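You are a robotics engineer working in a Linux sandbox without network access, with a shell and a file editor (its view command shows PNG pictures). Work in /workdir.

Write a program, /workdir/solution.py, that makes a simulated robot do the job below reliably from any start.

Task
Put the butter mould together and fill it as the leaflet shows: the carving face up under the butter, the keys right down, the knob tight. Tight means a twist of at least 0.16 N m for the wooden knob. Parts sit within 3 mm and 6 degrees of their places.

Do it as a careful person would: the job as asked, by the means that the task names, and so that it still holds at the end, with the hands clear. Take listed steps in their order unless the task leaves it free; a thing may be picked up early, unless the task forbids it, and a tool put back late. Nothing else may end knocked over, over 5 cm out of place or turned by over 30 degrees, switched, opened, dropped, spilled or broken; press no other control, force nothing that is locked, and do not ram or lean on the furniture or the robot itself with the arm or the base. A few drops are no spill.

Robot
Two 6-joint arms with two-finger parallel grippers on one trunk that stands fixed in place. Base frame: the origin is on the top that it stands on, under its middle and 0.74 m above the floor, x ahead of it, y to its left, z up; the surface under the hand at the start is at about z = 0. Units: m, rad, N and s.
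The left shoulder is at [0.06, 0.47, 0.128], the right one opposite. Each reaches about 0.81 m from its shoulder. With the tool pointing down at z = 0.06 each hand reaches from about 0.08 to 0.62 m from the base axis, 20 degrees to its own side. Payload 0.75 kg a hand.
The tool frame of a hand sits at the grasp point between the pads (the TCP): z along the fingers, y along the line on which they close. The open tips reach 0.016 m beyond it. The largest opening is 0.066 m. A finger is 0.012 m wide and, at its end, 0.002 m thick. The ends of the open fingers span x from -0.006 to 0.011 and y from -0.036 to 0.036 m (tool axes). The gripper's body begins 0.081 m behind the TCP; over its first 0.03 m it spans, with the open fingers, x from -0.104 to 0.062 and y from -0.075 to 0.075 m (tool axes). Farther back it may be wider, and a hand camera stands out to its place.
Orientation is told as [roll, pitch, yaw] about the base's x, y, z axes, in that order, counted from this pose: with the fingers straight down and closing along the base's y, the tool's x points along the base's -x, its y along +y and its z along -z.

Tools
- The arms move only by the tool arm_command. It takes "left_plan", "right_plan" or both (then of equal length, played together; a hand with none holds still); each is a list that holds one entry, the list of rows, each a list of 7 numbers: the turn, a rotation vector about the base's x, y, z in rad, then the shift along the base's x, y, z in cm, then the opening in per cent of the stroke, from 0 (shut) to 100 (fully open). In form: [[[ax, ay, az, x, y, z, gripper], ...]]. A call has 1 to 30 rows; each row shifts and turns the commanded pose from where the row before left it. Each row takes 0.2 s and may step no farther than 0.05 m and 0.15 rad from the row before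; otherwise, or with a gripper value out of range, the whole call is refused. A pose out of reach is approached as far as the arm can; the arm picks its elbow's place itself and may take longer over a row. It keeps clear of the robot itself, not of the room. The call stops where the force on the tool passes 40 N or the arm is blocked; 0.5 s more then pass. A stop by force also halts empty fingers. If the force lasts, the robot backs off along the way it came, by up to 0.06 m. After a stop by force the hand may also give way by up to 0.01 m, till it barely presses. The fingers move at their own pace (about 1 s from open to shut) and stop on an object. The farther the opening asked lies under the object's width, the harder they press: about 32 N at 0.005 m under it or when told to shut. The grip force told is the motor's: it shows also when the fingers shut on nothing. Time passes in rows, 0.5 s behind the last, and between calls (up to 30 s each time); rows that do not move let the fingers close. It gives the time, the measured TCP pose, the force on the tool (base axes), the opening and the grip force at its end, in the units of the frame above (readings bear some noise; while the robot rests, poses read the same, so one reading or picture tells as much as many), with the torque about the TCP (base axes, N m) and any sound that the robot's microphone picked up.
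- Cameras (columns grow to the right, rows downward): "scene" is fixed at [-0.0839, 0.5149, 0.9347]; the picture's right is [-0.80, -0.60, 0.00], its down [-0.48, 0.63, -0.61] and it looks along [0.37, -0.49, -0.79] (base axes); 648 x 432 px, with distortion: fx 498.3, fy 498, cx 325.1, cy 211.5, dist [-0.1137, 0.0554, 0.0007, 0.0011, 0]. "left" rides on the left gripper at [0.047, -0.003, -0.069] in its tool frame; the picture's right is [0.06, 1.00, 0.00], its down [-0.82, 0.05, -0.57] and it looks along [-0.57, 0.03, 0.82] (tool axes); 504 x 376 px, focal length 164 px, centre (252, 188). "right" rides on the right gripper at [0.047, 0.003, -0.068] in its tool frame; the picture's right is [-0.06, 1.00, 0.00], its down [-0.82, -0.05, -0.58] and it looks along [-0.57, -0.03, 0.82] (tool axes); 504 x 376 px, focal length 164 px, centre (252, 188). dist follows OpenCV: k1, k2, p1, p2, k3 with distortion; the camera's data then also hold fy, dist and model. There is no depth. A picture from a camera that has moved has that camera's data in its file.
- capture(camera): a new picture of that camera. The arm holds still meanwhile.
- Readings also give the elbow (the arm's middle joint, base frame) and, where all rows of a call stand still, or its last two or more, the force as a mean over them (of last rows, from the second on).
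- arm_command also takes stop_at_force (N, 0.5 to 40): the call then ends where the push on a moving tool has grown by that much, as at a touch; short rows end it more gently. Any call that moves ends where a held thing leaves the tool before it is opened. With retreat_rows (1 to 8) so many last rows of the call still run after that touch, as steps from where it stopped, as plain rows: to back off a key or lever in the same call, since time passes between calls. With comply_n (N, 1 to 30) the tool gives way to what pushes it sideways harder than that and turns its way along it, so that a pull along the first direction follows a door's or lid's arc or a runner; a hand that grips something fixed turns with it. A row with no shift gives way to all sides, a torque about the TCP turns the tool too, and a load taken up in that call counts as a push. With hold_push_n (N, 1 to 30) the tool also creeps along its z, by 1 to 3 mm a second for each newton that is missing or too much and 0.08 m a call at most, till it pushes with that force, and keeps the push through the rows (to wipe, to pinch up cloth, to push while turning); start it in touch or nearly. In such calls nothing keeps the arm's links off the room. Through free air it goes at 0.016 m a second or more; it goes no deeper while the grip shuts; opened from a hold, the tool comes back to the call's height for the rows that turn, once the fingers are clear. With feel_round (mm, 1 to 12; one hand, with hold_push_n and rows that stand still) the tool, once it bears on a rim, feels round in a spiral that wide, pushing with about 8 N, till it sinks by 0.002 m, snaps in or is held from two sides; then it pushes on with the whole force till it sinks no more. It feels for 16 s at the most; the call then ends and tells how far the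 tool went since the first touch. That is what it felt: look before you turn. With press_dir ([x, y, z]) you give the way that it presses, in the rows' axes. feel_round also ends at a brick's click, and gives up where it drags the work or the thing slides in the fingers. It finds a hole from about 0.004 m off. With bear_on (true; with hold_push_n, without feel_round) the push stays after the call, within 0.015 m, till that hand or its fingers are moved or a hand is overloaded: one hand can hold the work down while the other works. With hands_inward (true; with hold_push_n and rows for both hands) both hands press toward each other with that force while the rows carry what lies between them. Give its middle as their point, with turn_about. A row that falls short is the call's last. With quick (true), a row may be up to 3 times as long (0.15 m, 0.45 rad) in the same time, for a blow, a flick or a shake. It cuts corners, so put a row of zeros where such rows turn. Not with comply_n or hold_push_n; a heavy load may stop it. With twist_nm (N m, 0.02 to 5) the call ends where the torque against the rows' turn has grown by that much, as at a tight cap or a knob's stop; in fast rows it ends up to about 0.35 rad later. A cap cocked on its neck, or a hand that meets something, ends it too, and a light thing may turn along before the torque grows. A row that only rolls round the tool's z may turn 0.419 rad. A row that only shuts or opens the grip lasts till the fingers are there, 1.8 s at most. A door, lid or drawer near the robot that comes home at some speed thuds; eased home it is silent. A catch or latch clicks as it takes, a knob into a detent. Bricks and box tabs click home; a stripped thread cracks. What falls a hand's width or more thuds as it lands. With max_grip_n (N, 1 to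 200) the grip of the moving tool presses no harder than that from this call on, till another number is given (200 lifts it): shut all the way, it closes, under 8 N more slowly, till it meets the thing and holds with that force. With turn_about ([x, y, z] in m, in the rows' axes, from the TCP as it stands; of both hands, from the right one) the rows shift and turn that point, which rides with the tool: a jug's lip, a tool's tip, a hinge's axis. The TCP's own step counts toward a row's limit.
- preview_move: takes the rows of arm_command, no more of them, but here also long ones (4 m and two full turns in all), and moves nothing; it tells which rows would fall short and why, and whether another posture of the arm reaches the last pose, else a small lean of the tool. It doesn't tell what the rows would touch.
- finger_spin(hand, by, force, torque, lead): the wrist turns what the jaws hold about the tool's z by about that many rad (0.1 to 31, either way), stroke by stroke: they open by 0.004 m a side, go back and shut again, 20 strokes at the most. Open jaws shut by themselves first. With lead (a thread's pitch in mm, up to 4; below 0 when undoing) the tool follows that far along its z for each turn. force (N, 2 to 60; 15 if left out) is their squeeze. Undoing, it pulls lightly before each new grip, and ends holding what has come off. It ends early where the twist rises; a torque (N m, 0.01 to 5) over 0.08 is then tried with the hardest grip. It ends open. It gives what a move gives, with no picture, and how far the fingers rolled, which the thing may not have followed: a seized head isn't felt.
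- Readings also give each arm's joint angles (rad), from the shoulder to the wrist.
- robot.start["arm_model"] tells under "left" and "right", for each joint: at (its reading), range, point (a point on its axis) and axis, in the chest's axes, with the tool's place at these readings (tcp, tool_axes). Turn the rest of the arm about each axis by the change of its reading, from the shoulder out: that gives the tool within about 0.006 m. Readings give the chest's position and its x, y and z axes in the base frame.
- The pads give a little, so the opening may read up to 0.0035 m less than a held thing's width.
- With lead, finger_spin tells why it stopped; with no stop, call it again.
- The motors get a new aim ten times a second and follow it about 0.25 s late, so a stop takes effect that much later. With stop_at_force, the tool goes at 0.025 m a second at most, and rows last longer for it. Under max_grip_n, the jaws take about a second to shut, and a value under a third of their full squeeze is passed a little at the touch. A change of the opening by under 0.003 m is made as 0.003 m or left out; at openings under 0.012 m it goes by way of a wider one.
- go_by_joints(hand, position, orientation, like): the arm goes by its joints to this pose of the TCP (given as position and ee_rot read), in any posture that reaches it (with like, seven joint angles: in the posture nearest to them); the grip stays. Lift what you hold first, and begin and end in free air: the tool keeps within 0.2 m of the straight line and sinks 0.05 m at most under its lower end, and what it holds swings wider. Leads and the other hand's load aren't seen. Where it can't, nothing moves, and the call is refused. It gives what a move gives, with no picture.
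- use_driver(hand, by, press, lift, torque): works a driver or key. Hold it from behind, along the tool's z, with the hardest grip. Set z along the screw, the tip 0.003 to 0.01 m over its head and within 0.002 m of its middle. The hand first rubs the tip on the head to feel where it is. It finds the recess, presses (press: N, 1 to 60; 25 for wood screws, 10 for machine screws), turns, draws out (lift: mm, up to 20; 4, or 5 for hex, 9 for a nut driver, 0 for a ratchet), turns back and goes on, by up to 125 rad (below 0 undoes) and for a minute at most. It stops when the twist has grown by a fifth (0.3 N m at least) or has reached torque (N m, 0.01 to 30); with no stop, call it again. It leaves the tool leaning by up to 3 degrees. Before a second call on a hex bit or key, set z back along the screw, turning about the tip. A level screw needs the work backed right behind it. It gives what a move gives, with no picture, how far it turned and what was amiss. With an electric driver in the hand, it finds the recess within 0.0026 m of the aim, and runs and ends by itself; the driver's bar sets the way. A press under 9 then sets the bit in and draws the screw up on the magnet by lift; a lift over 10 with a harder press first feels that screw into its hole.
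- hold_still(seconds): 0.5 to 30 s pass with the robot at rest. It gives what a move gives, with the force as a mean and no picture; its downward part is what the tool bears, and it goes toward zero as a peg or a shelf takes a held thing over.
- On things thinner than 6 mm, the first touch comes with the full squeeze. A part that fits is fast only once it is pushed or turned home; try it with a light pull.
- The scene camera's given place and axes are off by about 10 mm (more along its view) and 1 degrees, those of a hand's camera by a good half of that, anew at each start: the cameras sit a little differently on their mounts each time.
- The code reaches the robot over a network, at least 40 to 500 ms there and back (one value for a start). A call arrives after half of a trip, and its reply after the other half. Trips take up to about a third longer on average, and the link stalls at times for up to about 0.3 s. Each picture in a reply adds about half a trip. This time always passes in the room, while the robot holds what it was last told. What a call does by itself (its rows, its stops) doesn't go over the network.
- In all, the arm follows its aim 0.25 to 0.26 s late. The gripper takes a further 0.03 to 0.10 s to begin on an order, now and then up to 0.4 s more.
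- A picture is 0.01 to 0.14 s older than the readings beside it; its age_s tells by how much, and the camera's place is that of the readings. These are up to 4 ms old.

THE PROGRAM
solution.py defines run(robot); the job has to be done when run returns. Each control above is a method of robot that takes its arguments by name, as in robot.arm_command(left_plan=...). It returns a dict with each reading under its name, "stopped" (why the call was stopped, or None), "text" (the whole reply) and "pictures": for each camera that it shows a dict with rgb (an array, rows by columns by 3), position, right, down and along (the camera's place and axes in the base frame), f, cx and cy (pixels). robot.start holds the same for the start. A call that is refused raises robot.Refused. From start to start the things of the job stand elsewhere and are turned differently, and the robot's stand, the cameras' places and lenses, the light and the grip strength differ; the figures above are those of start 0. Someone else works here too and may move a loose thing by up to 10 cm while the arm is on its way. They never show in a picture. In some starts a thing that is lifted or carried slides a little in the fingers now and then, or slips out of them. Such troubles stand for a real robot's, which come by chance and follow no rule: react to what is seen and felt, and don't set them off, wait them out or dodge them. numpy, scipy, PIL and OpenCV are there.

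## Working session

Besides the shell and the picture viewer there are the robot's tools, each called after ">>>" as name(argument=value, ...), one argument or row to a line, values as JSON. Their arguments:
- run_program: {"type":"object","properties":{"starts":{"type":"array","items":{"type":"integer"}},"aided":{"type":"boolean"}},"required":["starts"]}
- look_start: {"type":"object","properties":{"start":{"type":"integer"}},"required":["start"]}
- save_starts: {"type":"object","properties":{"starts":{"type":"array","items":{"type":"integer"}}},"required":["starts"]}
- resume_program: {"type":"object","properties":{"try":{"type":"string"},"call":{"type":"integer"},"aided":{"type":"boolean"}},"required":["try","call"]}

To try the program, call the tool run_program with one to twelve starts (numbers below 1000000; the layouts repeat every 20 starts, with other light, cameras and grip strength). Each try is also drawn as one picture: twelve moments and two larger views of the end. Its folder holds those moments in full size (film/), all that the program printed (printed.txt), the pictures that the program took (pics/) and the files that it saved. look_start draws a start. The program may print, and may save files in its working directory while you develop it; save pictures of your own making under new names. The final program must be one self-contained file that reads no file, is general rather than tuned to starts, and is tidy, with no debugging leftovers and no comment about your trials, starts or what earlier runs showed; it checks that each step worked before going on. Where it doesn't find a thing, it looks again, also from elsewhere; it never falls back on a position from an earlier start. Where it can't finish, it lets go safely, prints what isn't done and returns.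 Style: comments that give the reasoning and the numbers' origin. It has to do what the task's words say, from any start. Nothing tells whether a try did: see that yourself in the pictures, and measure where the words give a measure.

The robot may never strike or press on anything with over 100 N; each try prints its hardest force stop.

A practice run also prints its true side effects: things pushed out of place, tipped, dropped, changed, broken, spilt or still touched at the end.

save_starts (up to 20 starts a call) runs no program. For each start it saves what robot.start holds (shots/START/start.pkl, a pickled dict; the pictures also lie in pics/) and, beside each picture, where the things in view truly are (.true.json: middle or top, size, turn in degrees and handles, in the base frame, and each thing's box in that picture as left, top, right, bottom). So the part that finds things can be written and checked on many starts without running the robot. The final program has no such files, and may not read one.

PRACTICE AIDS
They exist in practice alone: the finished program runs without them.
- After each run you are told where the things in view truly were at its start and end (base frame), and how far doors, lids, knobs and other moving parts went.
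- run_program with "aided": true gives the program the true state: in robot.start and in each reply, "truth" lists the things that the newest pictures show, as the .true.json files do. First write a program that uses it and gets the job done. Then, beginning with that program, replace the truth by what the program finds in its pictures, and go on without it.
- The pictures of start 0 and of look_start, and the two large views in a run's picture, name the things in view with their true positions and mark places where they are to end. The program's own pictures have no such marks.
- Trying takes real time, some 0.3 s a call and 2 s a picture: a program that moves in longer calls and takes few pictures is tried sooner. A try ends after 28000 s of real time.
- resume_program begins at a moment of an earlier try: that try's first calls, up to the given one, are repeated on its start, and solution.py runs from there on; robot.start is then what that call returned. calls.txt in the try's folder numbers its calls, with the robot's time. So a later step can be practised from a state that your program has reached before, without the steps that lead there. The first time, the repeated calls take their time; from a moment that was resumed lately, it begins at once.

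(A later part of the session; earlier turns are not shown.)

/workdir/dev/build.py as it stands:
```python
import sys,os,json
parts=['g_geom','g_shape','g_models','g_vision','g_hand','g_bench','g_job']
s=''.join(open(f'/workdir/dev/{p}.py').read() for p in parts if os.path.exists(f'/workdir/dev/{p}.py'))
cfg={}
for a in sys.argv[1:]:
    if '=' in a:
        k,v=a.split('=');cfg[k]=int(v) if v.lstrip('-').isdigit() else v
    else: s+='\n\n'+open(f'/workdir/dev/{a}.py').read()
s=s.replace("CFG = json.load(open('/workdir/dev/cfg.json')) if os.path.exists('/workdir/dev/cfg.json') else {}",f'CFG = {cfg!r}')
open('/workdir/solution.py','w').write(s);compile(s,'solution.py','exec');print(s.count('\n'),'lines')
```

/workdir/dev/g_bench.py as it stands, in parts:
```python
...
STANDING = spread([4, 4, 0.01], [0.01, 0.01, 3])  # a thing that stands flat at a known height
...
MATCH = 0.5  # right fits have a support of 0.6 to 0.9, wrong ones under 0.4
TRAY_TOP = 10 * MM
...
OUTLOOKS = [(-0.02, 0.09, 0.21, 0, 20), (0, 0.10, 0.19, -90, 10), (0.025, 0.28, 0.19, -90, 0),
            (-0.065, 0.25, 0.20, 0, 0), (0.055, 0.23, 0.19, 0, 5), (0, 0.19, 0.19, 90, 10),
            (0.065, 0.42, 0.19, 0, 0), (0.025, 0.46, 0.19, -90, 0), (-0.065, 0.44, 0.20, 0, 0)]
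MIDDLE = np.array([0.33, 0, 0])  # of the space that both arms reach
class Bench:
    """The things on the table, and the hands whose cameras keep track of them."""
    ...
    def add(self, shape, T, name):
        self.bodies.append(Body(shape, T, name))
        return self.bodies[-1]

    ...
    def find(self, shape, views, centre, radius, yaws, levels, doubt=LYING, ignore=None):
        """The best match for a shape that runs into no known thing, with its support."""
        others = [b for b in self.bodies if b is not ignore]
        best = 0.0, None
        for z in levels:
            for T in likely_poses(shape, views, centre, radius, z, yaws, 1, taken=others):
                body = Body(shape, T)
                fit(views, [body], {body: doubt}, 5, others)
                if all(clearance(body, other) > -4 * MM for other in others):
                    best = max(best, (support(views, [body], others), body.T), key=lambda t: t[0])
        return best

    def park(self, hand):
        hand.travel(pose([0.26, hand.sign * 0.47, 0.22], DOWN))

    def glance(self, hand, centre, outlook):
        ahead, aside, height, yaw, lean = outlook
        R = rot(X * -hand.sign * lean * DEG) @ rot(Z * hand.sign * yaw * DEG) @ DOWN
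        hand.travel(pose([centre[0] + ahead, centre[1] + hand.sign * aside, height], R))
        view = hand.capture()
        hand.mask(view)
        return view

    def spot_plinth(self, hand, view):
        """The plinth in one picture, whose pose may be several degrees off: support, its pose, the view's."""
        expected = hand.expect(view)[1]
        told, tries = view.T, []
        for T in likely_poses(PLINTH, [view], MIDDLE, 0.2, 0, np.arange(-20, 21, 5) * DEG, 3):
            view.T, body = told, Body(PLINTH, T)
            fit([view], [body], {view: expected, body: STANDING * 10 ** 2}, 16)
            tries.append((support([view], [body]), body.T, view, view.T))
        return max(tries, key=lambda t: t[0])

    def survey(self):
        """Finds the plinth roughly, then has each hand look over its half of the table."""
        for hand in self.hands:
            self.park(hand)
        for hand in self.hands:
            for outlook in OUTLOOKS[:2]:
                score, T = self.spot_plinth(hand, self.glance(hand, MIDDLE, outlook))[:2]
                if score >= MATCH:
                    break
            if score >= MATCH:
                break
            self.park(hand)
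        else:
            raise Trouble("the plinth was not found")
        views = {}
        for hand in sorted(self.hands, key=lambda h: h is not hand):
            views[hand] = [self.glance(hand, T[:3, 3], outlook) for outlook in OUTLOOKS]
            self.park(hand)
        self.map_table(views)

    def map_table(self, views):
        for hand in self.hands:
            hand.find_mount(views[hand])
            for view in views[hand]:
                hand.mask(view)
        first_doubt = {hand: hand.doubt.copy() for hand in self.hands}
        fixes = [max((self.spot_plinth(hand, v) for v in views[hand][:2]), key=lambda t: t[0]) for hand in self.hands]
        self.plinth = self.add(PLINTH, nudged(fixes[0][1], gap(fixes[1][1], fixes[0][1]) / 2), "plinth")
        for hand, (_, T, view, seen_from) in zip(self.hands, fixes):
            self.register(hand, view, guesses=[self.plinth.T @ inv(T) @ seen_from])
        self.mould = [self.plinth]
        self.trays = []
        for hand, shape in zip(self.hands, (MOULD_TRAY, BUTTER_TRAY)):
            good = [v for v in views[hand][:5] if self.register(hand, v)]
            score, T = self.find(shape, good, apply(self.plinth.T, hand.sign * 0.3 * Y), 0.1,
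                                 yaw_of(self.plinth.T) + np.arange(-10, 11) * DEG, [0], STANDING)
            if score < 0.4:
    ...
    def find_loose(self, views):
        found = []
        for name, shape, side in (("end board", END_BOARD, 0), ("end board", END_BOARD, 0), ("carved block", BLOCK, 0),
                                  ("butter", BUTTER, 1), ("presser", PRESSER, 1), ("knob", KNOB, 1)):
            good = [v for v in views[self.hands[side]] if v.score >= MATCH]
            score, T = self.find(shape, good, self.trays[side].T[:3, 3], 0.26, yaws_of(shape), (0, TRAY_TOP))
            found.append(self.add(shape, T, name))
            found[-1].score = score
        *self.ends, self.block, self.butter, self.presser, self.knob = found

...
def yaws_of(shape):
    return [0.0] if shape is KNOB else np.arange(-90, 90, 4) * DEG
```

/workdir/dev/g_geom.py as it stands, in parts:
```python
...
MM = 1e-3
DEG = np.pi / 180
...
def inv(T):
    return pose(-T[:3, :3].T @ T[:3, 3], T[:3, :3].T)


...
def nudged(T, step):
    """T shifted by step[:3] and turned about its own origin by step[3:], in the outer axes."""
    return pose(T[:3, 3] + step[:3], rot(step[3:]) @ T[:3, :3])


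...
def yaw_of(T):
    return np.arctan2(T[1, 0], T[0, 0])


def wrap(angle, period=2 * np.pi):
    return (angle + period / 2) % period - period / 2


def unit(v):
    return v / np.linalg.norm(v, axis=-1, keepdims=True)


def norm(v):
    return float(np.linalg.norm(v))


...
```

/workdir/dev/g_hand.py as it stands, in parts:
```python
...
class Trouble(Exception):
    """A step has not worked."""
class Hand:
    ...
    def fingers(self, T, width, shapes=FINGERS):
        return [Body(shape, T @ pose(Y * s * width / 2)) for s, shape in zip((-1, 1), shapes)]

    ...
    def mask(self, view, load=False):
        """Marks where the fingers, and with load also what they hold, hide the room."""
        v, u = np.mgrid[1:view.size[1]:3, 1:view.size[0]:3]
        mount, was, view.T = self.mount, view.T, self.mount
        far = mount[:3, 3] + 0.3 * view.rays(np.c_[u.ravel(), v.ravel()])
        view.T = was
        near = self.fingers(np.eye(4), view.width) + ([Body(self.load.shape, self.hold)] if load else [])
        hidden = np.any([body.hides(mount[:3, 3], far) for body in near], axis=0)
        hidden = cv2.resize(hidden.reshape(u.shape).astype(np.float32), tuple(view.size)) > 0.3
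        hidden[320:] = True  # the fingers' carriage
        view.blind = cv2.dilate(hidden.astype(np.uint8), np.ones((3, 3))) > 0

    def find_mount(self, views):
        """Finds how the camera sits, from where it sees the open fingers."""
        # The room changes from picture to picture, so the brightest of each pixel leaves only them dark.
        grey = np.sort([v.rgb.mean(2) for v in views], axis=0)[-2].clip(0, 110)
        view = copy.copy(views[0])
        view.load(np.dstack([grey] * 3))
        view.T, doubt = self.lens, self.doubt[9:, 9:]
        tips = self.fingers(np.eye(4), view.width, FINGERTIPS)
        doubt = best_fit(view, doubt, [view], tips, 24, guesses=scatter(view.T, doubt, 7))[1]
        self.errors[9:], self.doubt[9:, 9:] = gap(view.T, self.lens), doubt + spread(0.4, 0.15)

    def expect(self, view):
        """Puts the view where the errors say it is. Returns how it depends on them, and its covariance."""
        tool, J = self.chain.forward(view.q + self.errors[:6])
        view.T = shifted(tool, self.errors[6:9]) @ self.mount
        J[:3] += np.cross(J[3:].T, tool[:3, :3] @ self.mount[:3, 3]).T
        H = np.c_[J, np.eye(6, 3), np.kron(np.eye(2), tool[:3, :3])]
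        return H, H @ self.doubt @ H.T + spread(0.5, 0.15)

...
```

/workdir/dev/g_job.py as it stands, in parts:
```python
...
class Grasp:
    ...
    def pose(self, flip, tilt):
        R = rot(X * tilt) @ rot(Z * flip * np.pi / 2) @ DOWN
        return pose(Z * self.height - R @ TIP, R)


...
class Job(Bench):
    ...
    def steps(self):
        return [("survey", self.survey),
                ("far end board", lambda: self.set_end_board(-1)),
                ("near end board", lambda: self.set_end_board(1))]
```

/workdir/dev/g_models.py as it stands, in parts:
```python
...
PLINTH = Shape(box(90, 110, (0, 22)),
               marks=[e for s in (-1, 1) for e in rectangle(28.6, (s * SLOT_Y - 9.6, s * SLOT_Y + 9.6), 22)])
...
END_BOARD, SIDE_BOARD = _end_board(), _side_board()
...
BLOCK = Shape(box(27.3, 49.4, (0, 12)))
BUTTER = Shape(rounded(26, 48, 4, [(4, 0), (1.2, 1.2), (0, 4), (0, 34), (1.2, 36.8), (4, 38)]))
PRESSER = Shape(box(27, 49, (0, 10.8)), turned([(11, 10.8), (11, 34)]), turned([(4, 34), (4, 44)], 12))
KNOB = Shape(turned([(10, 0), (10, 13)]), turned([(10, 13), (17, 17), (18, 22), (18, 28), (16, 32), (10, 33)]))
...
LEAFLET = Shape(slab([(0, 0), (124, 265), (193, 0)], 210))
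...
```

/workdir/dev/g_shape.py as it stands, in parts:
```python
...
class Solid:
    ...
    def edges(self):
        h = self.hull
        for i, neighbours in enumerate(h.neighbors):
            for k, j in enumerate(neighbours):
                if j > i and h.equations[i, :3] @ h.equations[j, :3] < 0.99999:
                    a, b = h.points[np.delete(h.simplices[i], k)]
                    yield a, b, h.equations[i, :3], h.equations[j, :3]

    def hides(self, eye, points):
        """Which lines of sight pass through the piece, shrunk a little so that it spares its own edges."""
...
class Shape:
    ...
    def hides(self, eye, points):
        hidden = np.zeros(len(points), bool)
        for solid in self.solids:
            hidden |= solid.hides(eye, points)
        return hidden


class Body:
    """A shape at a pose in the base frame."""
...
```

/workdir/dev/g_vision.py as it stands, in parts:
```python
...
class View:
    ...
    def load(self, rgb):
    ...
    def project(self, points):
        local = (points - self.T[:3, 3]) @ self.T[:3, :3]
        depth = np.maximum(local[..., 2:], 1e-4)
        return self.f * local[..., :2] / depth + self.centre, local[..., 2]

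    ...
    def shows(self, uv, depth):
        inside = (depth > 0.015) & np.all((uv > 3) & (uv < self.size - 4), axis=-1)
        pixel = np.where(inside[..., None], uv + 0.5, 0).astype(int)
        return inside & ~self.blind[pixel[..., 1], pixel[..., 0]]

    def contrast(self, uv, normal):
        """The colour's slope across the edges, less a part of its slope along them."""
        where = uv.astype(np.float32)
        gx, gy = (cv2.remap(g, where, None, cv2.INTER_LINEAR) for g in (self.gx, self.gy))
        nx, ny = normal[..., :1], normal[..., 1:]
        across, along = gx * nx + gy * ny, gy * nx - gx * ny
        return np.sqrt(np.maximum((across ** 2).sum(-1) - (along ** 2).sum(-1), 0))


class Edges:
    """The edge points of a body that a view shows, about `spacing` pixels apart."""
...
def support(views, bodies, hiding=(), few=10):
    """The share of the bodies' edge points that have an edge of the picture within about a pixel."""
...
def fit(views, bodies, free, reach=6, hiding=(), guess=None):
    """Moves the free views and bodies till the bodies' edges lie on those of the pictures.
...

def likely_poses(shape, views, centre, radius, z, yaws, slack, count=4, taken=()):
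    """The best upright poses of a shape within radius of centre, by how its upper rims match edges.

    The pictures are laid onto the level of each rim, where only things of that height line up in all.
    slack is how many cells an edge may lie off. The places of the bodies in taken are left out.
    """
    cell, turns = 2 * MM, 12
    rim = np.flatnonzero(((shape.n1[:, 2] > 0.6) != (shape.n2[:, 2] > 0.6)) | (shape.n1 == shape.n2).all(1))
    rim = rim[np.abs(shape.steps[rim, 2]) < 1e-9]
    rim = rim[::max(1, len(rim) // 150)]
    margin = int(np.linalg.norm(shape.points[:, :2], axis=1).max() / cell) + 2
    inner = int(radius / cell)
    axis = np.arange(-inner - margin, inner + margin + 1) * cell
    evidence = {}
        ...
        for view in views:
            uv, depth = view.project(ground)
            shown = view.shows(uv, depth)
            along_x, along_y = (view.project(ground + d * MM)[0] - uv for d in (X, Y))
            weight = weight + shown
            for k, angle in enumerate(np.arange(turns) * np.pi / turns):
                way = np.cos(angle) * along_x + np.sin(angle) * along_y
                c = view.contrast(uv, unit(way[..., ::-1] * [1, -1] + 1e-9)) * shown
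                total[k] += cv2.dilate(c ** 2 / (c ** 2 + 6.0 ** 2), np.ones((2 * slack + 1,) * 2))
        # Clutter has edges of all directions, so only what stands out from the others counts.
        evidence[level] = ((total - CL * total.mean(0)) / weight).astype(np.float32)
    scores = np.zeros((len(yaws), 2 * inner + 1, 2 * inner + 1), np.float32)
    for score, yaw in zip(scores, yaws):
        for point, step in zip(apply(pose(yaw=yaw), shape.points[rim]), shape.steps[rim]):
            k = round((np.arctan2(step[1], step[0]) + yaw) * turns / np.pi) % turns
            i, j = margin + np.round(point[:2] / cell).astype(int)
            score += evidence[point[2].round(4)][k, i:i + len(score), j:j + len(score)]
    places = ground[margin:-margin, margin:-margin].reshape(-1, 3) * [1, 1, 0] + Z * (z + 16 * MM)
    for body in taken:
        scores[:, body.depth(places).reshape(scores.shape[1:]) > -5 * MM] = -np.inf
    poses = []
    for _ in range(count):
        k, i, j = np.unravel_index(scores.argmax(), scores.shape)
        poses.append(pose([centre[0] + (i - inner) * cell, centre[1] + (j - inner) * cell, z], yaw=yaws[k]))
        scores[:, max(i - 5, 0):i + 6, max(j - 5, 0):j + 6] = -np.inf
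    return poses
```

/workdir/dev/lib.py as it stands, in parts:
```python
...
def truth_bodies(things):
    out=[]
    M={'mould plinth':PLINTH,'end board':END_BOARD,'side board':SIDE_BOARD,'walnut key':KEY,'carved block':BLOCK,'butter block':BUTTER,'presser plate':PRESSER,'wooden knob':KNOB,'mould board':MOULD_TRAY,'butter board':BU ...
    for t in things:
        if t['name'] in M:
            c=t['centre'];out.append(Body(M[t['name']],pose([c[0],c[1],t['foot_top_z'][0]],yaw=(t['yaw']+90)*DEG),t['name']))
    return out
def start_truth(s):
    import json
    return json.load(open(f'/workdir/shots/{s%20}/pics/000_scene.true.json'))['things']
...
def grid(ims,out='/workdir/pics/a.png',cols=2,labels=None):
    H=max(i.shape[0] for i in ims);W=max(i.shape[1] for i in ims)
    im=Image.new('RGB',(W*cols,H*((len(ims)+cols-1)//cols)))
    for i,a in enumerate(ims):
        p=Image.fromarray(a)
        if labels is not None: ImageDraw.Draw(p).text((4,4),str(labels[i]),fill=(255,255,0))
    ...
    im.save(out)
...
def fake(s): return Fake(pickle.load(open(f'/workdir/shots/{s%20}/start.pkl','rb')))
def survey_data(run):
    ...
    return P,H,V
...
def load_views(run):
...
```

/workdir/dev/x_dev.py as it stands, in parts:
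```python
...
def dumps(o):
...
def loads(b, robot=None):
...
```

```bash
cd /workdir; python3 - <<'E'
p='dev/g_vision.py';s=open(p).read()
s=s.replace("CL * total.mean(0)","total.mean(0)")
s=s.replace("z, yaws, slack, count=4, taken=()):","z, yaws, count, taken=()):")
s=s.replace("    slack is how many cells an edge may lie off. The places of the bodies in taken are left out.\n","    The places of the bodies in taken are left out.\n")
s=s.replace("np.ones((2 * slack + 1,) * 2))","np.ones((3, 3)))")
open(p,'w').write(s)
p='dev/g_bench.py';s=open(p).read()
s=s.replace("z, yaws, 1, taken=others)","z, yaws, 4, others)")
a=s.index("    def spot_plinth(");b=s.index("        views = {}")
s=s[:a]+'''    def spot_plinth(self, hand, views):
        """The first fix, made while a camera may lean 6 degrees more than told.

        Returns the support, the plinth's pose, the view that showed it best and that view's pose.
        """
        best = 0.0, None
        for view in views:
            expected = hand.expect(view)[1]
            told = view.T
            for roll, pitch in np.ndindex(3, 3):
                view.T = leaning = nudged(told, np.array([0, 0, 0, roll - 1, pitch - 1, 0]) * 4 * DEG)
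                body = Body(PLINTH, likely_poses(PLINTH, [view], MIDDLE, 0.2, 0, np.arange(-15, 16, 3) * DEG, 1)[0])
                view.T = told
                fit([view], [body], {view: expected, body: STANDING * 10 ** 2}, 12, guess={view: leaning})
                best = max(best, (support([view], [body], few=60), body.T, view, view.T), key=lambda t: t[0])
            if best[0] > 0.66:  # all of the outline and both slots
                break
        return best

    def survey(self):
        """Finds the plinth roughly, then has each hand look over its half of the table."""
        for hand in self.hands:
            self.park(hand)
        for first in self.hands:
            score, T = self.spot_plinth(first, (self.glance(first, MIDDLE, o) for o in OUTLOOKS[:3]))[:2]
            if score > 0.57:
                break
            self.park(first)
        else:
            raise Trouble("the plinth was not found")
'''+s[b:]
s=s.replace("key=lambda h: h is not hand)","key=lambda h: h is not first)")
a=s.index("        fixes = [");b=s.index("        for hand, (_, T, view, seen_from)")
s=s[:a]+'''        fixes = [self.spot_plinth(hand, views[hand][:4]) for hand in self.hands]
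        self.plinth = self.add(PLINTH, max(fixes, key=lambda t: t[0])[1], "plinth")
'''+s[b:]
open(p,'w').write(s)
E
export OMP_NUM_THREADS=1; (python3 dev/t10.py 014_start1 014_start15 > /tmp/a.txt &  python3 dev/t10.py 014_start9 > /tmp/b.txt; wait); cat /tmp/a.txt /tmp/b.txt; python3 dev/build.py x_dev steps=1
```

```text
1 61s plinth [  2.44   1.95 -17.87] views 0.75 0.80 leaf [543.91   7.1 ]
   tray 0.00 0.2,0.6,0.0,-0.0° tray 0.00 0.2,-0.7,0.0,0.0° end  0.26 -183.1,129.3,-8.2,30.5° end  0.83 -0.0,0.4,0.1,0.1° carv 0.83 0.5,0.6,-0.5,-0.6° butt 0.37 -241.3,-200.0,0.0,72.6° pres 0.83 0.2,-1.1,0.7,-0.2° knob 0.84 1.8,-0.4,-0.7,1.0°
15 63s plinth [-10.13   9.28  46.9 ] views 0.80 0.81 leaf [546.2   12.33]
   tray 0.00 0.4,0.8,-0.0,-0.1° tray 0.00 -0.2,-0.5,0.0,-0.0° end  0.82 0.3,0.5,0.2,-0.0° end  0.81 0.4,0.6,0.2,0.1° carv 0.83 1.3,0.5,-1.4,-0.4° butt 0.82 0.2,0.4,0.2,-0.4° pres 0.82 -0.6,-1.4,0.6,-0.3° knob 0.83 1.1,-0.6,-1.1,13.2°
9 70s plinth [-2.54  4.13 29.99] views 0.75 0.81 leaf [542.81   0.49]
   tray 0.00 -0.1,0.6,-0.0,-0.0° tray 0.00 0.2,-0.4,0.0,0.1° end  0.80 -0.6,1.0,0.2,-0.0° end  0.27 -96.5,4.3,4.8,-79.4° carv 0.81 0.1,0.7,-0.4,-0.2° butt 0.85 1.6,-0.2,0.3,0.2° pres 0.82 0.1,-1.1,0.6,0.4° knob 0.83 0.5,-0.5,-0.9,24.5°
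1132 lines
```

```bash
cd /workdir; cat > dev/t11.py <<'E'
exec(open('/workdir/dev/lib.py').read())
class Stop(Exception): pass
def fl(self,views): raise Stop
Bench.find_loose=fl
for run in sys.argv[1:]:
    s=int(run.split('start')[1]);B=Job(fake(s));views={}
    if run<'014':
        P,H,V=survey_data(run);B.left,B.right=B.hands=H['left'],H['right']
        views={H[k]:[V[k][i] for i in(2,3,4,1,7,8,6,5,0)] for k in H}
    else:
        V=[v for v in load_views(run) if 'glance' in v.e['label']][-18:]
        for h in B.hands:
            views[h]=[v for v in V if v.e['side']==h.side];h.lenses=[views[h][-1].e['lens']]
            if run<'015': views[h]=[views[h][i] for i in (0,1,5,4,3,2,7,6,8)]
    try: B.map_table(views)
    except Stop: pass
    except Trouble as e: print(run,e);continue
    for h in B.hands:
        h.robot=None
        for v in views[h]: v.e=v.hand=v.bodies=None
    print(run,[round(v.score,2) for h in B.hands for v in views[h]],flush=True)
    open(f'/tmp/pre_{run}.pkl','wb').write(dumps((B,views)))
E
export OMP_NUM_THREADS=1; (python3 dev/t11.py 014_start1 014_start15 013_start0 013_start2 013_start4 013_start6 013_start8 > /tmp/a.txt &  python3 dev/t11.py 014_start9 013_start3 013_start5 013_start7 013_start9 > /tmp/b.txt; wait); cat /tmp/a.txt /tmp/b.txt
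sed -i 's/total - total.mean(0)/total - CL * total.mean(0)/' dev/g_vision.py
cat > /tmp/v.py <<'E'
exec(open('/workdir/dev/lib.py').read())
CL=float(sys.argv[1])
for f in sorted(glob.glob('/tmp/pre_*.pkl')):
    B,views=loads(open(f,'rb').read());s=int(f.split('start')[1][:-4]);TB=truth_bodies(start_truth(s));A=B.plinth.T@inv(TB[0].T);o=f[9:-4]
    for shape,side in((END_BOARD,0),(BLOCK,0),(BUTTER,1),(PRESSER,1),(KNOB,1)):
        good=[v for v in views[B.hands[side]] if v.score>=MATCH]
        for tb in [t for t in TB if t.shape is shape]:
            T=A@tb.T;C=likely_poses(shape,good,B.trays[side].T[:3,3],0.26,round(T[2,3],2),yaws_of(shape),12,B.bodies)
            r=[i for i,c in enumerate(C) if norm(c[:2,3]-T[:2,3])<0.006 and (shape is KNOB or abs(wrap(yaw_of(c)-yaw_of(T),np.pi))<8*DEG)]
            o+=f' {tb.name[:4]} {r[0] if r else "--"}'
    print(o)
E
(python3 /tmp/v.py 0 > /tmp/a.txt &  python3 /tmp/v.py 1 > /tmp/b.txt; wait); paste /tmp/a.txt /tmp/b.txt
```

```text
014_start1 [0.83, 0.8, 0.79, 0.8, 0.84, 0.8, 0.85, 0.82, 0.76, 0.77, 0.83, 0.79, 0.82, 0.83, 0.8, 0.76, 0.83, 0.81]
014_start15 [0.81, 0.8, 0.75, 0.8, 0.79, 0.82, 0.82, 0.79, 0.76, 0.79, 0.77, 0.73, 0.79, 0.73, 0.75, 0.59, 0.72, 0.79]
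013_start0 [0.81, 0.79, 0.78, 0.76, 0.86, 0.79, 0.85, 0.75, 0.75, 0.8, 0.83, 0.77, 0.81, 0.84, 0.84, 0.79, 0.79, 0.84]
013_start2 [0.83, 0.8, 0.76, 0.77, 0.79, 0.81, 0.8, 0.79, 0.74, 0.86, 0.82, 0.8, 0.81, 0.83, 0.81, 0.77, 0.79, 0.83]
013_start4 [0.78, 0.79, 0.8, 0.8, 0.83, 0.82, 0.88, 0.83, 0.79, 0.83, 0.77, 0.75, 0.81, 0.78, 0.78, 0.55, 0.77, 0.84]
013_start6 [0.81, 0.77, 0.78, 0.77, 0.8, 0.83, 0.82, 0.81, 0.71, 0.79, 0.75, 0.71, 0.8, 0.75, 0.76, 0.68, 0.77, 0.85]
013_start8 [0.75, 0.73, 0.69, 0.72, 0.75, 0.8, 0.87, 0.78, 0.73, 0.75, 0.73, 0.7, 0.77, 0.69, 0.72, 0.6, 0.75, 0.82]
014_start9 [0.81, 0.79, 0.82, 0.78, 0.83, 0.8, 0.84, 0.8, 0.77, 0.79, 0.8, 0.76, 0.8, 0.8, 0.82, 0.68, 0.73, 0.84]
013_start3 [0.81, 0.81, 0.82, 0.79, 0.82, 0.82, 0.84, 0.83, 0.75, 0.81, 0.75, 0.75, 0.78, 0.76, 0.78, 0.74, 0.73, 0.83]
013_start5 [0.86, 0.79, 0.82, 0.82, 0.8, 0.84, 0.87, 0.82, 0.79, 0.8, 0.78, 0.79, 0.79, 0.8, 0.77, 0.71, 0.81, 0.85]
013_start7 [0.8, 0.8, 0.79, 0.8, 0.8, 0.82, 0.86, 0.77, 0.83, 0.79, 0.81, 0.73, 0.78, 0.8, 0.81, 0.56, 0.74, 0.77]
013_start9 [0.81, 0.79, 0.81, 0.81, 0.87, 0.81, 0.85, 0.78, 0.75, 0.77, 0.72, 0.76, 0.79, 0.79, 0.83, 0.75, 0.74, 0.84]
013_start0 end  1 end  1 carv 0 butt 0 pres 0 wood 0	013_start0 end  2 end  6 carv 2 butt 0 pres 0 wood 0
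013_start2 end  0 end  1 carv 0 butt 0 pres 0 wood 0	013_start2 end  1 end  3 carv 1 butt 0 pres 0 wood 0
013_start3 end  1 end  0 carv 0 butt 1 pres 0 wood 0	013_start3 end  3 end  2 carv 0 butt 1 pres 1 wood 0
013_start4 end  1 end  0 carv 0 butt 3 pres 0 wood 0	013_start4 end  2 end  1 carv 0 butt 1 pres 0 wood 0
013_start5 end  0 end  1 carv 1 butt 0 pres 0 wood 0	013_start5 end  0 end  1 carv 1 butt 1 pres 1 wood 0
013_start6 end  0 end  1 carv 0 butt 0 pres 0 wood 0	013_start6 end  7 end  6 carv 0 butt 0 pres 0 wood 0
013_start7 end  1 end  0 carv 0 butt 0 pres 0 wood 0	013_start7 end  1 end  0 carv 0 butt 0 pres 0 wood 0
013_start8 end  4 end  1 carv 0 butt 5 pres 1 wood 3	013_start8 end  -- end  9 carv 0 butt 0 pres 0 wood 3
013_start9 end  0 end  1 carv 0 butt 4 pres 0 wood 1	013_start9 end  4 end  7 carv 1 butt 2 pres 0 wood 0
014_start1 end  0 end  1 carv 0 butt 10 pres 0 wood 0	014_start1 end  5 end  4 carv 0 butt 7 pres 0 wood 3
014_start15 end  1 end  0 carv 0 butt 0 pres 0 wood 0	014_start15 end  0 end  1 carv 0 butt 0 pres 0 wood 0
014_start9 end  1 end  0 carv 3 butt 0 pres 0 wood 0	014_start9 end  9 end  3 carv 0 butt 0 pres 0 wood 0
```

```bash
cd /workdir; python3 - <<'E'
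p='dev/g_vision.py';s=open(p).read()
a=s.index("def likely_poses(")
s=s[:a]+'''def likely_poses(shape, views, centre, radius, z, yaws, count, known=()):
    """The best upright poses of a shape within radius of centre, by how its level rims match edges.

    The pictures are laid onto the level of each rim, where only things of that height line up in all.
    The places and the edges of the known bodies are left out.
    """
    cell, turns = 2 * MM, 12
    rim = np.flatnonzero(((RIM(shape.n1[:, 2]) > 0.6) != (RIM(shape.n2[:, 2]) > 0.6)) | (shape.n1 == shape.n2).all(1))
    rim = rim[np.abs(shape.steps[rim, 2]) < 1e-9]
    rim = rim[::max(1, len(rim) // 150)]
    margin = int(np.linalg.norm(shape.points[:, :2], axis=1).max() / cell) + 2
    inner = int(radius / cell)
    axis = np.arange(-inner - margin, inner + margin + 1) * cell
    views = [view.without(known) for view in views]
    evidence = {}
    for level in np.unique(shape.points[rim, 2].round(4)):
        ground = np.dstack(np.broadcast_arrays(centre[0] + axis[:, None], centre[1] + axis, z + level))
        total, weight = np.full((turns, *ground.shape[:2]), 0.05), 0.25
        for view in views:
            uv, depth = view.project(ground)
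            shown = view.shows(uv, depth)
            along_x, along_y = (view.project(ground + d * MM)[0] - uv for d in (X, Y))
            weight = weight + shown
            for k, angle in enumerate(np.arange(turns) * np.pi / turns):
                way = np.cos(angle) * along_x + np.sin(angle) * along_y
                c = view.contrast(uv, unit(way[..., ::-1] * [1, -1] + 1e-9)) * shown
                total[k] += cv2.dilate(c ** 2 / (c ** 2 + 6.0 ** 2), np.ones((3, 3)))
        # Clutter has edges of all directions, so only what stands out from the others counts.
        evidence[level] = ((total - CL * total.mean(0)) / weight).astype(np.float32)
'''+s[s.index("    scores = np.zeros((len(yaws)"):].replace("for body in taken:","for body in known:")
s=s.replace('''    def contrast(self''','''    def covered(self, bodies, length):
        """Which pixels look through one of the bodies, within about length of the camera."""
        v, u = np.mgrid[1:self.size[1]:3, 1:self.size[0]:3]
        eye, rays = self.T[:3, 3], self.rays(np.c_[u.ravel(), v.ravel()])
        hidden = np.any([body.hides(eye, eye + length * rays) for body in bodies], axis=0)
        hidden = cv2.resize(hidden.reshape(u.shape).astype(np.float32), tuple(self.size)) > 0.3
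        return cv2.dilate(hidden.astype(np.uint8), np.ones((3, 3))) > 0

    def without(self, bodies):
        """A copy that shows none of the edges which these bodies explain."""
        if not bodies:
            return self
        taken = np.zeros(self.blind.shape, np.uint8)
        for body in bodies:
            u, v = (Edges(self, body, bodies, 2).uv + 0.5).astype(int).T
            taken[v, u] = 1
        taken = (cv2.dilate(taken, np.ones((5, 5))) > 0) | self.covered([b for b in bodies if b.shape is LEAFLET], 1)
        view = copy.copy(self)
        view.gx, view.gy = (g * ~taken[..., None] for g in (self.gx, self.gy))
        return view

    def contrast(self''')
open(p,'w').write(s)
E
cat > /tmp/v.py <<'E'
exec(open('/workdir/dev/lib.py').read())
CL=float(sys.argv[1]);RIM=np.abs if sys.argv[2]=='1' else (lambda x:x)
for f in sorted(glob.glob('/tmp/pre_*.pkl')):
    B,views=loads(open(f,'rb').read());s=int(f.split('start')[1][:-4]);TB=truth_bodies(start_truth(s));A=B.plinth.T@inv(TB[0].T);o=f[9:-4]
    for shape,side in((END_BOARD,0),(BLOCK,0),(BUTTER,1),(PRESSER,1),(KNOB,1)):
        good=[v for v in views[B.hands[side]] if v.score>=MATCH]
        for tb in [t for t in TB if t.shape is shape]:
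            T=A@tb.T;C=likely_poses(shape,good,B.trays[side].T[:3,3],0.26,round(T[2,3],2),yaws_of(shape),12,B.bodies+[B.leaflet])
            r=[i for i,c in enumerate(C) if norm(c[:2,3]-T[:2,3])<0.006 and (shape is KNOB or abs(wrap(yaw_of(c)-yaw_of(T),np.pi))<8*DEG)]
            o+=f' {tb.name[:4]} {r[0] if r else "--"}'
    print(o)
E
export OMP_NUM_THREADS=1;time (python3 /tmp/v.py 0 0 > /tmp/a.txt &  python3 /tmp/v.py 0 1 > /tmp/b.txt; wait); paste /tmp/a.txt /tmp/b.txt
```

```text
013_start0 end  1 end  1 carv 2 butt 0 pres 0 wood 0	013_start0 end  0 end  0 carv 3 butt 0 pres 0 wood 0
013_start2 end  0 end  2 carv 0 butt 3 pres 0 wood 0	013_start2 end  0 end  1 carv 0 butt 0 pres 0 wood 0
013_start3 end  0 end  1 carv 0 butt 2 pres 1 wood 1	013_start3 end  0 end  1 carv 0 butt 1 pres 1 wood 0
013_start4 end  1 end  0 carv 0 butt 5 pres 0 wood 1	013_start4 end  1 end  0 carv 0 butt 0 pres 0 wood 0
013_start5 end  0 end  6 carv 1 butt 3 pres 0 wood 0	013_start5 end  0 end  2 carv 0 butt -- pres 0 wood 0
013_start6 end  1 end  5 carv 0 butt 0 pres 0 wood 0	013_start6 end  0 end  4 carv 0 butt 0 pres 0 wood 0
013_start7 end  0 end  1 carv 0 butt 2 pres 0 wood 0	013_start7 end  0 end  1 carv 0 butt 0 pres 0 wood 0
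013_start8 end  4 end  10 carv 0 butt 9 pres 1 wood 3	013_start8 end  5 end  9 carv 0 butt 8 pres 0 wood 0
013_start9 end  1 end  0 carv 0 butt 6 pres 0 wood 1	013_start9 end  0 end  1 carv 0 butt 1 pres 0 wood 0
014_start1 end  0 end  2 carv 0 butt 10 pres 0 wood 1	014_start1 end  0 end  1 carv 0 butt 1 pres 0 wood 0
014_start15 end  0 end  1 carv 0 butt 0 pres 0 wood 0	014_start15 end  0 end  1 carv 0 butt 0 pres 0 wood 0
014_start9 end  5 end  4 carv 2 butt 0 pres 0 wood 0	014_start9 end  0 end  1 carv 1 butt 0 pres 0 wood 0
real	6m8.317s
user	9m43.086s
sys	0m9.784s
```

```bash
cd /workdir; cat > /tmp/v.py <<'E'
exec(open('/workdir/dev/lib.py').read())
CL=0;RIM=np.abs
src=open('dev/g_vision.py').read();src=src[src.index('def likely_poses'):].replace("    poses = []\n","    global SC,EV;SC=scores.max(0)/len(rim);EV=evidence\n    poses = []\n");exec(src)
ims=[]
B,views=loads(open('/tmp/pre_013_start8.pkl','rb').read());s=8;TB=truth_bodies(start_truth(s));A=B.plinth.T@inv(TB[0].T)
for shape,side in((END_BOARD,0),(BUTTER,1)):
    good=[v for v in views[B.hands[side]] if v.score>=MATCH]
    C=likely_poses(shape,good,B.trays[side].T[:3,3],0.26,0.01,yaws_of(shape),12,B.bodies+[B.leaflet])
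    print([((c[:2,3]-B.trays[side].T[:2,3])*1000).round() for c in C],[(((A@t.T)[:2,3]-B.trays[side].T[:2,3])*1000).round() for t in TB if t.shape is shape]);print(SC.max())
    for m in (SC,list(EV.values())[-1].max(0),list(EV.values())[-1].min(0)):
        ims.append(cv2.resize(np.dstack([(np.clip(m,0,1)*255).astype(np.uint8)]*3),None,fx=1.8,fy=1.8))
grid(ims,cols=3)
E
export OMP_NUM_THREADS=1;python3 /tmp/v.py
```

```text
[array([-256.,  244.]), array([-244.,  258.]), array([-248.,  228.]), array([-236.,  246.]), array([-230.,  232.]), array([-60., -62.]), array([-240.,  216.]), array([-260.,  256.]), array([-258.,   68.]), array([ -68., -152.]), array([-220.,  218.]), array([-240.,   74.])] [array([-59., -61.]), array([ -67., -150.])]
0.72683775
[array([-256., -118.]), array([-236., -134.]), array([-258., -130.]), array([-254.,  -80.]), array([-244., -122.]), array([-258.,  -68.]), array([-222.,  -86.]), array([-234.,  -84.]), array([  8., 116.]), array([-224., -126.]), array([-240.,  -72.]), array([-210.,  -88.])] [array([  7., 117.])]
0.64860874
```

View /workdir/pics/a.png

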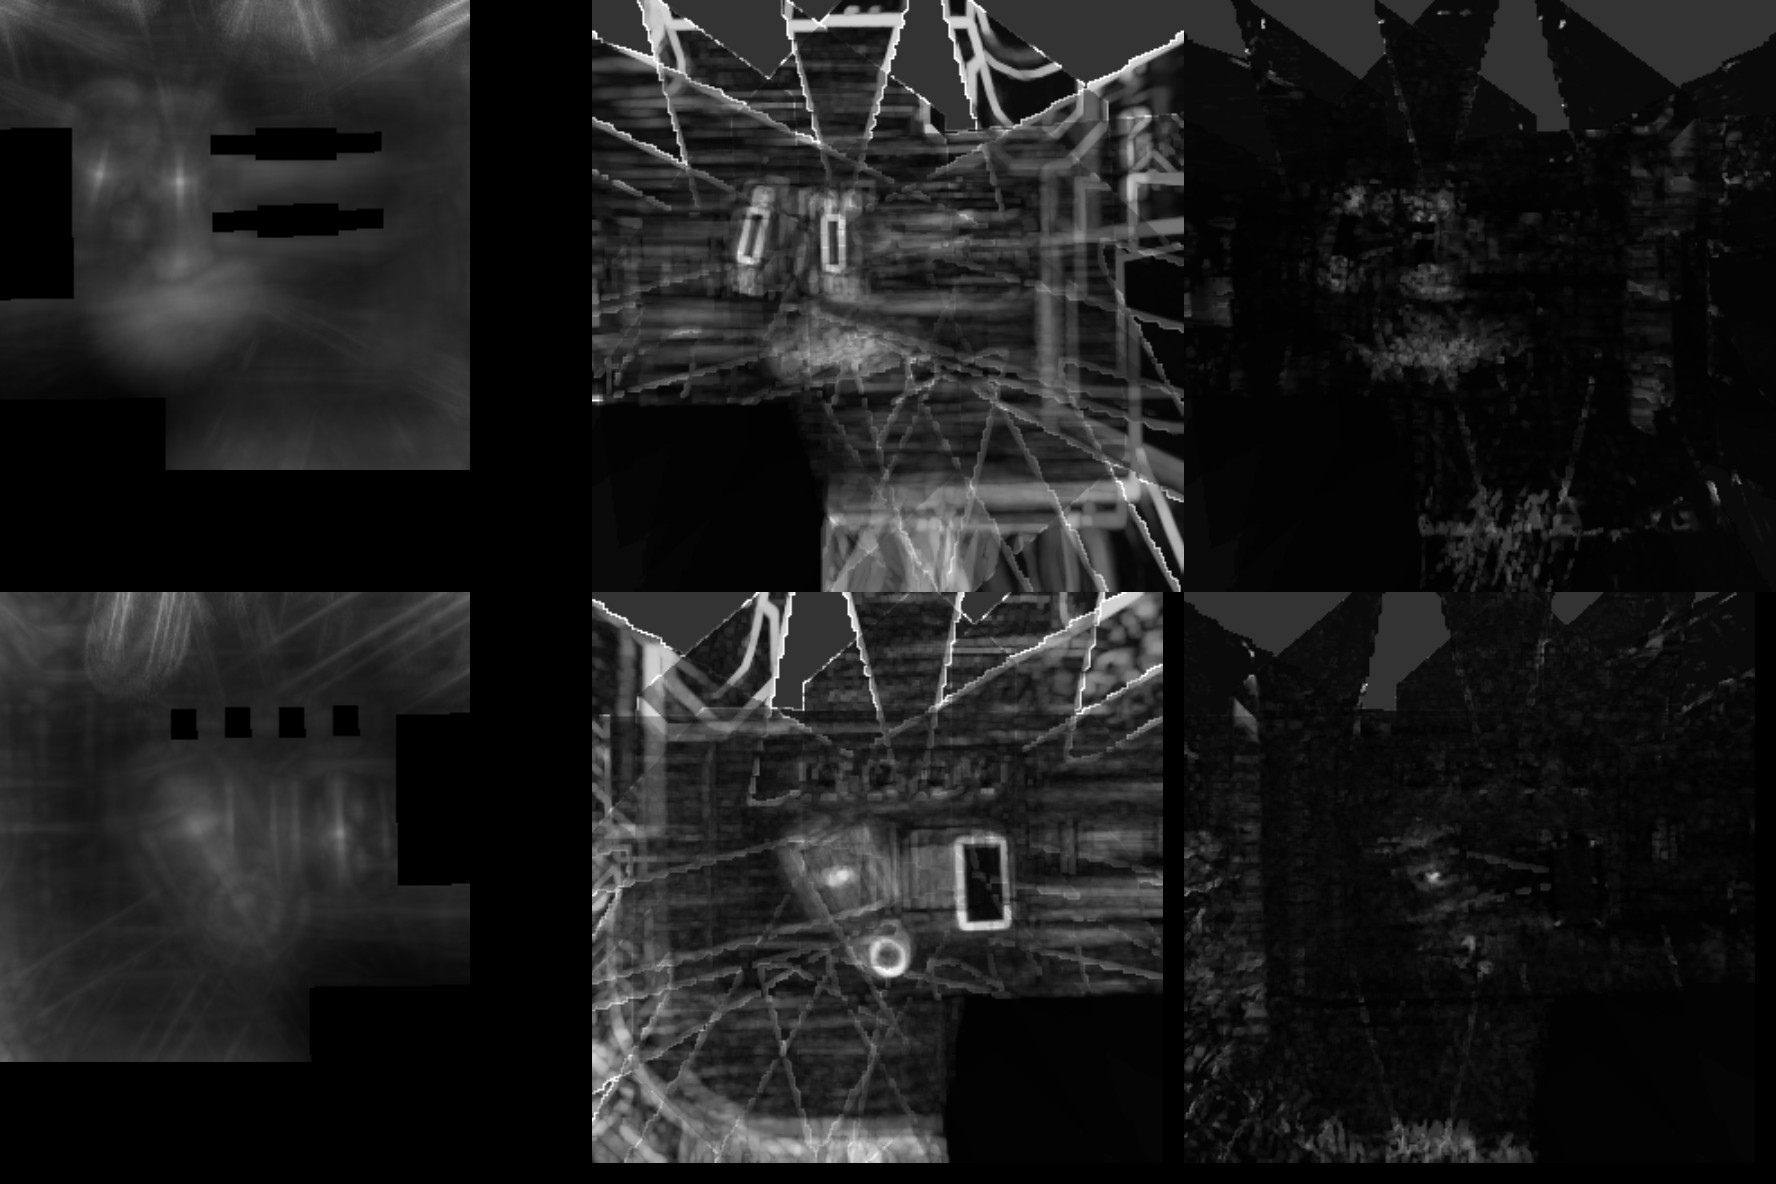

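```bash
cd /workdir; python3 - <<'E'
p='dev/g_vision.py';s=open(p).read()
s=s.replace("    views = [view.without(known) for view in views]\n","")
a=s.index("    def without(");b=s.index("    def contrast(")
s=s[:a]+s[b:]
s=s.replace("    The places and the edges of the known bodies are left out.","    The places of the known bodies are left out.")
s=s.replace("            shown = view.shows(uv, depth)\n            along_x","            shown = cv2.erode(view.shows(uv, depth).astype(np.uint8), np.ones((5, 5)))\n            along_x")
s=s.replace("unit(way[..., ::-1] * [1, -1] + 1e-9)) * shown","unit(way[..., ::-1] * [1, -1] + 1e-9))")
s=s.replace("np.ones((3, 3)))\n        # Clutter","np.ones((3, 3))) * shown\n        # Clutter")
s=s.replace("np.full((turns, *ground.shape[:2]), 0.05), 0.25","np.full((turns, *ground.shape[:2]), 0.1), 1.0")
open(p,'w').write(s)
p='dev/g_hand.py';s=open(p).read()
a=s.index("        v, u = np.mgrid[1:view.size");b=s.index("    def find_mount(")
s=s[:a]+'''        tool = view.T @ inv(self.mount)
        near = self.fingers(tool, view.width) + ([Body(self.load.shape, tool @ self.hold)] if load else [])
        view.blind = view.covered(near)
        view.blind[318:] = True  # the fingers' carriage

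'''+s[b:]
open(p,'w').write(s)
p='dev/g_vision.py';s=open(p).read()
s=s.replace("def covered(self, bodies, length):","def covered(self, bodies):").replace("Which pixels look through one of the bodies, within about length of the camera.","Which pixels look at one of these bodies, which are close to the camera.").replace("eye + length * rays","eye + 0.3 * rays")
open(p,'w').write(s)
E
cat > /tmp/v.py <<'E'
exec(open('/workdir/dev/lib.py').read())
CL=float(sys.argv[1]);RIM=np.abs if sys.argv[2]=='1' else (lambda x:x)
for f in sorted(glob.glob('/tmp/pre_*.pkl')):
    B,views=loads(open(f,'rb').read());s=int(f.split('start')[1][:-4]);TB=truth_bodies(start_truth(s));A=B.plinth.T@inv(TB[0].T);o=f[9:-4]
    for shape,side in((END_BOARD,0),(BLOCK,0),(BUTTER,1),(PRESSER,1),(KNOB,1)):
        good=[v for v in views[B.hands[side]] if v.score>=MATCH]
        for tb in [t for t in TB if t.shape is shape]:
            T=A@tb.T;C=likely_poses(shape,good,B.trays[side].T[:3,3],0.26,round(T[2,3],2),yaws_of(shape),12,B.bodies+[B.leaflet])
            r=[i for i,c in enumerate(C) if norm(c[:2,3]-T[:2,3])<0.006 and (shape is KNOB or abs(wrap(yaw_of(c)-yaw_of(T),np.pi))<8*DEG)]
            o+=f' {tb.name[:4]} {r[0] if r else "--"}'
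    print(o)
E
export OMP_NUM_THREADS=1;time (python3 /tmp/v.py 1 0 > /tmp/a.txt &  python3 /tmp/v.py 0.5 1 > /tmp/b.txt; wait); paste /tmp/a.txt /tmp/b.txt
```

```text
013_start0 end  0 end  6 carv 0 butt 0 pres 1 wood 0	013_start0 end  0 end  0 carv 0 butt 0 pres 0 wood 0
013_start2 end  0 end  1 carv 0 butt 0 pres 0 wood 0	013_start2 end  0 end  1 carv 0 butt 0 pres 0 wood 0
013_start3 end  0 end  1 carv 0 butt 0 pres 0 wood 0	013_start3 end  0 end  1 carv 0 butt 0 pres 0 wood 0
013_start4 end  1 end  0 carv 0 butt 0 pres 0 wood 0	013_start4 end  0 end  1 carv 0 butt 0 pres 0 wood 0
013_start5 end  0 end  1 carv 0 butt 0 pres 0 wood 0	013_start5 end  0 end  1 carv 0 butt 0 pres 0 wood 0
013_start6 end  0 end  1 carv 0 butt 0 pres 0 wood 0	013_start6 end  0 end  1 carv 0 butt 0 pres 0 wood 0
013_start7 end  0 end  1 carv 0 butt 0 pres 0 wood 0	013_start7 end  1 end  0 carv 0 butt 0 pres 0 wood 0
013_start8 end  1 end  0 carv 0 butt 0 pres 0 wood 0	013_start8 end  0 end  1 carv 0 butt 0 pres 0 wood 0
013_start9 end  0 end  1 carv 0 butt 0 pres 0 wood 0	013_start9 end  0 end  1 carv 0 butt 0 pres 0 wood 0
014_start1 end  1 end  0 carv 0 butt 0 pres 0 wood 0	014_start1 end  0 end  1 carv 0 butt 0 pres 0 wood 0
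014_start15 end  0 end  1 carv 0 butt 0 pres 0 wood 0	014_start15 end  0 end  1 carv 0 butt 0 pres 0 wood 0
014_start9 end  1 end  0 carv 0 butt 0 pres 0 wood 0	014_start9 end  1 end  0 carv 0 butt 0 pres 0 wood 0
real	6m3.617s
user	9m32.324s
sys	0m9.076s
```

```bash
cd /workdir; python3 - <<'E'
p='dev/g_vision.py';s=open(p).read()
s=s.replace("total - CL * total.mean(0)","total - 0.5 * total.mean(0)")
s=s.replace("""    rim = np.flatnonzero(((RIM(shape.n1[:, 2]) > 0.6) != (RIM(shape.n2[:, 2]) > 0.6)) | (shape.n1 == shape.n2).all(1))
    rim = rim[np.abs(shape.steps[rim, 2]) < 1e-9]
""","""    is_rim = (np.abs(shape.n1[:, 2]) > 0.6) != (np.abs(shape.n2[:, 2]) > 0.6)
    is_mark = (shape.n1 == shape.n2).all(1)
    rim = np.flatnonzero((is_rim | is_mark) & (np.abs(shape.steps[:, 2]) < 1e-9))
""")
s=s.replace("so only what stands out from the others counts.","so those that stand out from the others count most.")
open(p,'w').write(s)
p='dev/g_bench.py';s=open(p).read()
s=s.replace("z, yaws, 4, others)","z, yaws, 3, others)")
s=s.replace("""key=lambda t: t[0])
        return best

    def park""","""key=lambda t: t[0])
            if best[0] > 0.7:
                break
        return best

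    def park""")
s=s.replace("(0, TRAY_TOP))","(TRAY_TOP, 0))")
open(p,'w').write(s)
E
export OMP_NUM_THREADS=1; (python3 dev/t10.py 014_start1 014_start15 > /tmp/a.txt &  python3 dev/t10.py 014_start9 > /tmp/b.txt; wait); cat /tmp/a.txt /tmp/b.txt; python3 dev/build.py x_dev steps=1
```

```text
1 55s plinth [11.76  8.39 -1.65] views 0.80 0.84 leaf [543.85   7.14]
   tray 0.00 0.2,0.7,0.0,-0.0° tray 0.00 0.1,-0.7,0.0,0.0° end  0.83 -0.0,0.4,0.1,0.1° end  0.82 0.2,0.3,0.2,0.0° carv 0.83 0.3,0.8,-0.1,-0.4° butt 0.85 1.2,-0.5,-0.2,0.0° pres 0.82 -0.0,-1.0,0.8,-0.2° knob 0.85 1.7,-0.3,-0.7,-1.1°
15 51s plinth [-3.98  5.52 37.4 ] views 0.80 0.81 leaf [546.21  12.4 ]
   tray 0.00 0.3,0.8,-0.0,-0.1° tray 0.00 -0.2,-0.4,0.0,-0.0° end  0.82 0.3,0.5,0.2,-0.0° end  0.81 0.4,0.6,0.2,0.1° carv 0.83 1.0,0.5,-1.1,-0.4° butt 0.82 0.2,0.5,0.2,-0.4° pres 0.81 -0.5,-1.3,0.6,-0.3° knob 0.82 1.0,-0.6,-0.6,15.7°
9 53s plinth [ 5.97 11.93 -0.51] views 0.71 0.79 leaf [542.73   1.68]
   tray 0.00 -1.8,0.7,0.0,0.3° tray 0.00 1.2,-0.3,-0.0,0.3° end  0.80 -3.4,0.2,-0.1,0.3° end  0.79 -1.7,0.3,-0.0,0.4° carv 0.81 -1.7,1.3,-0.3,0.1° butt 0.85 2.2,0.5,0.0,0.5° pres 0.82 1.8,-1.2,0.3,0.6° knob 0.84 1.7,-0.2,-0.7,25.8°
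1138 lines
```

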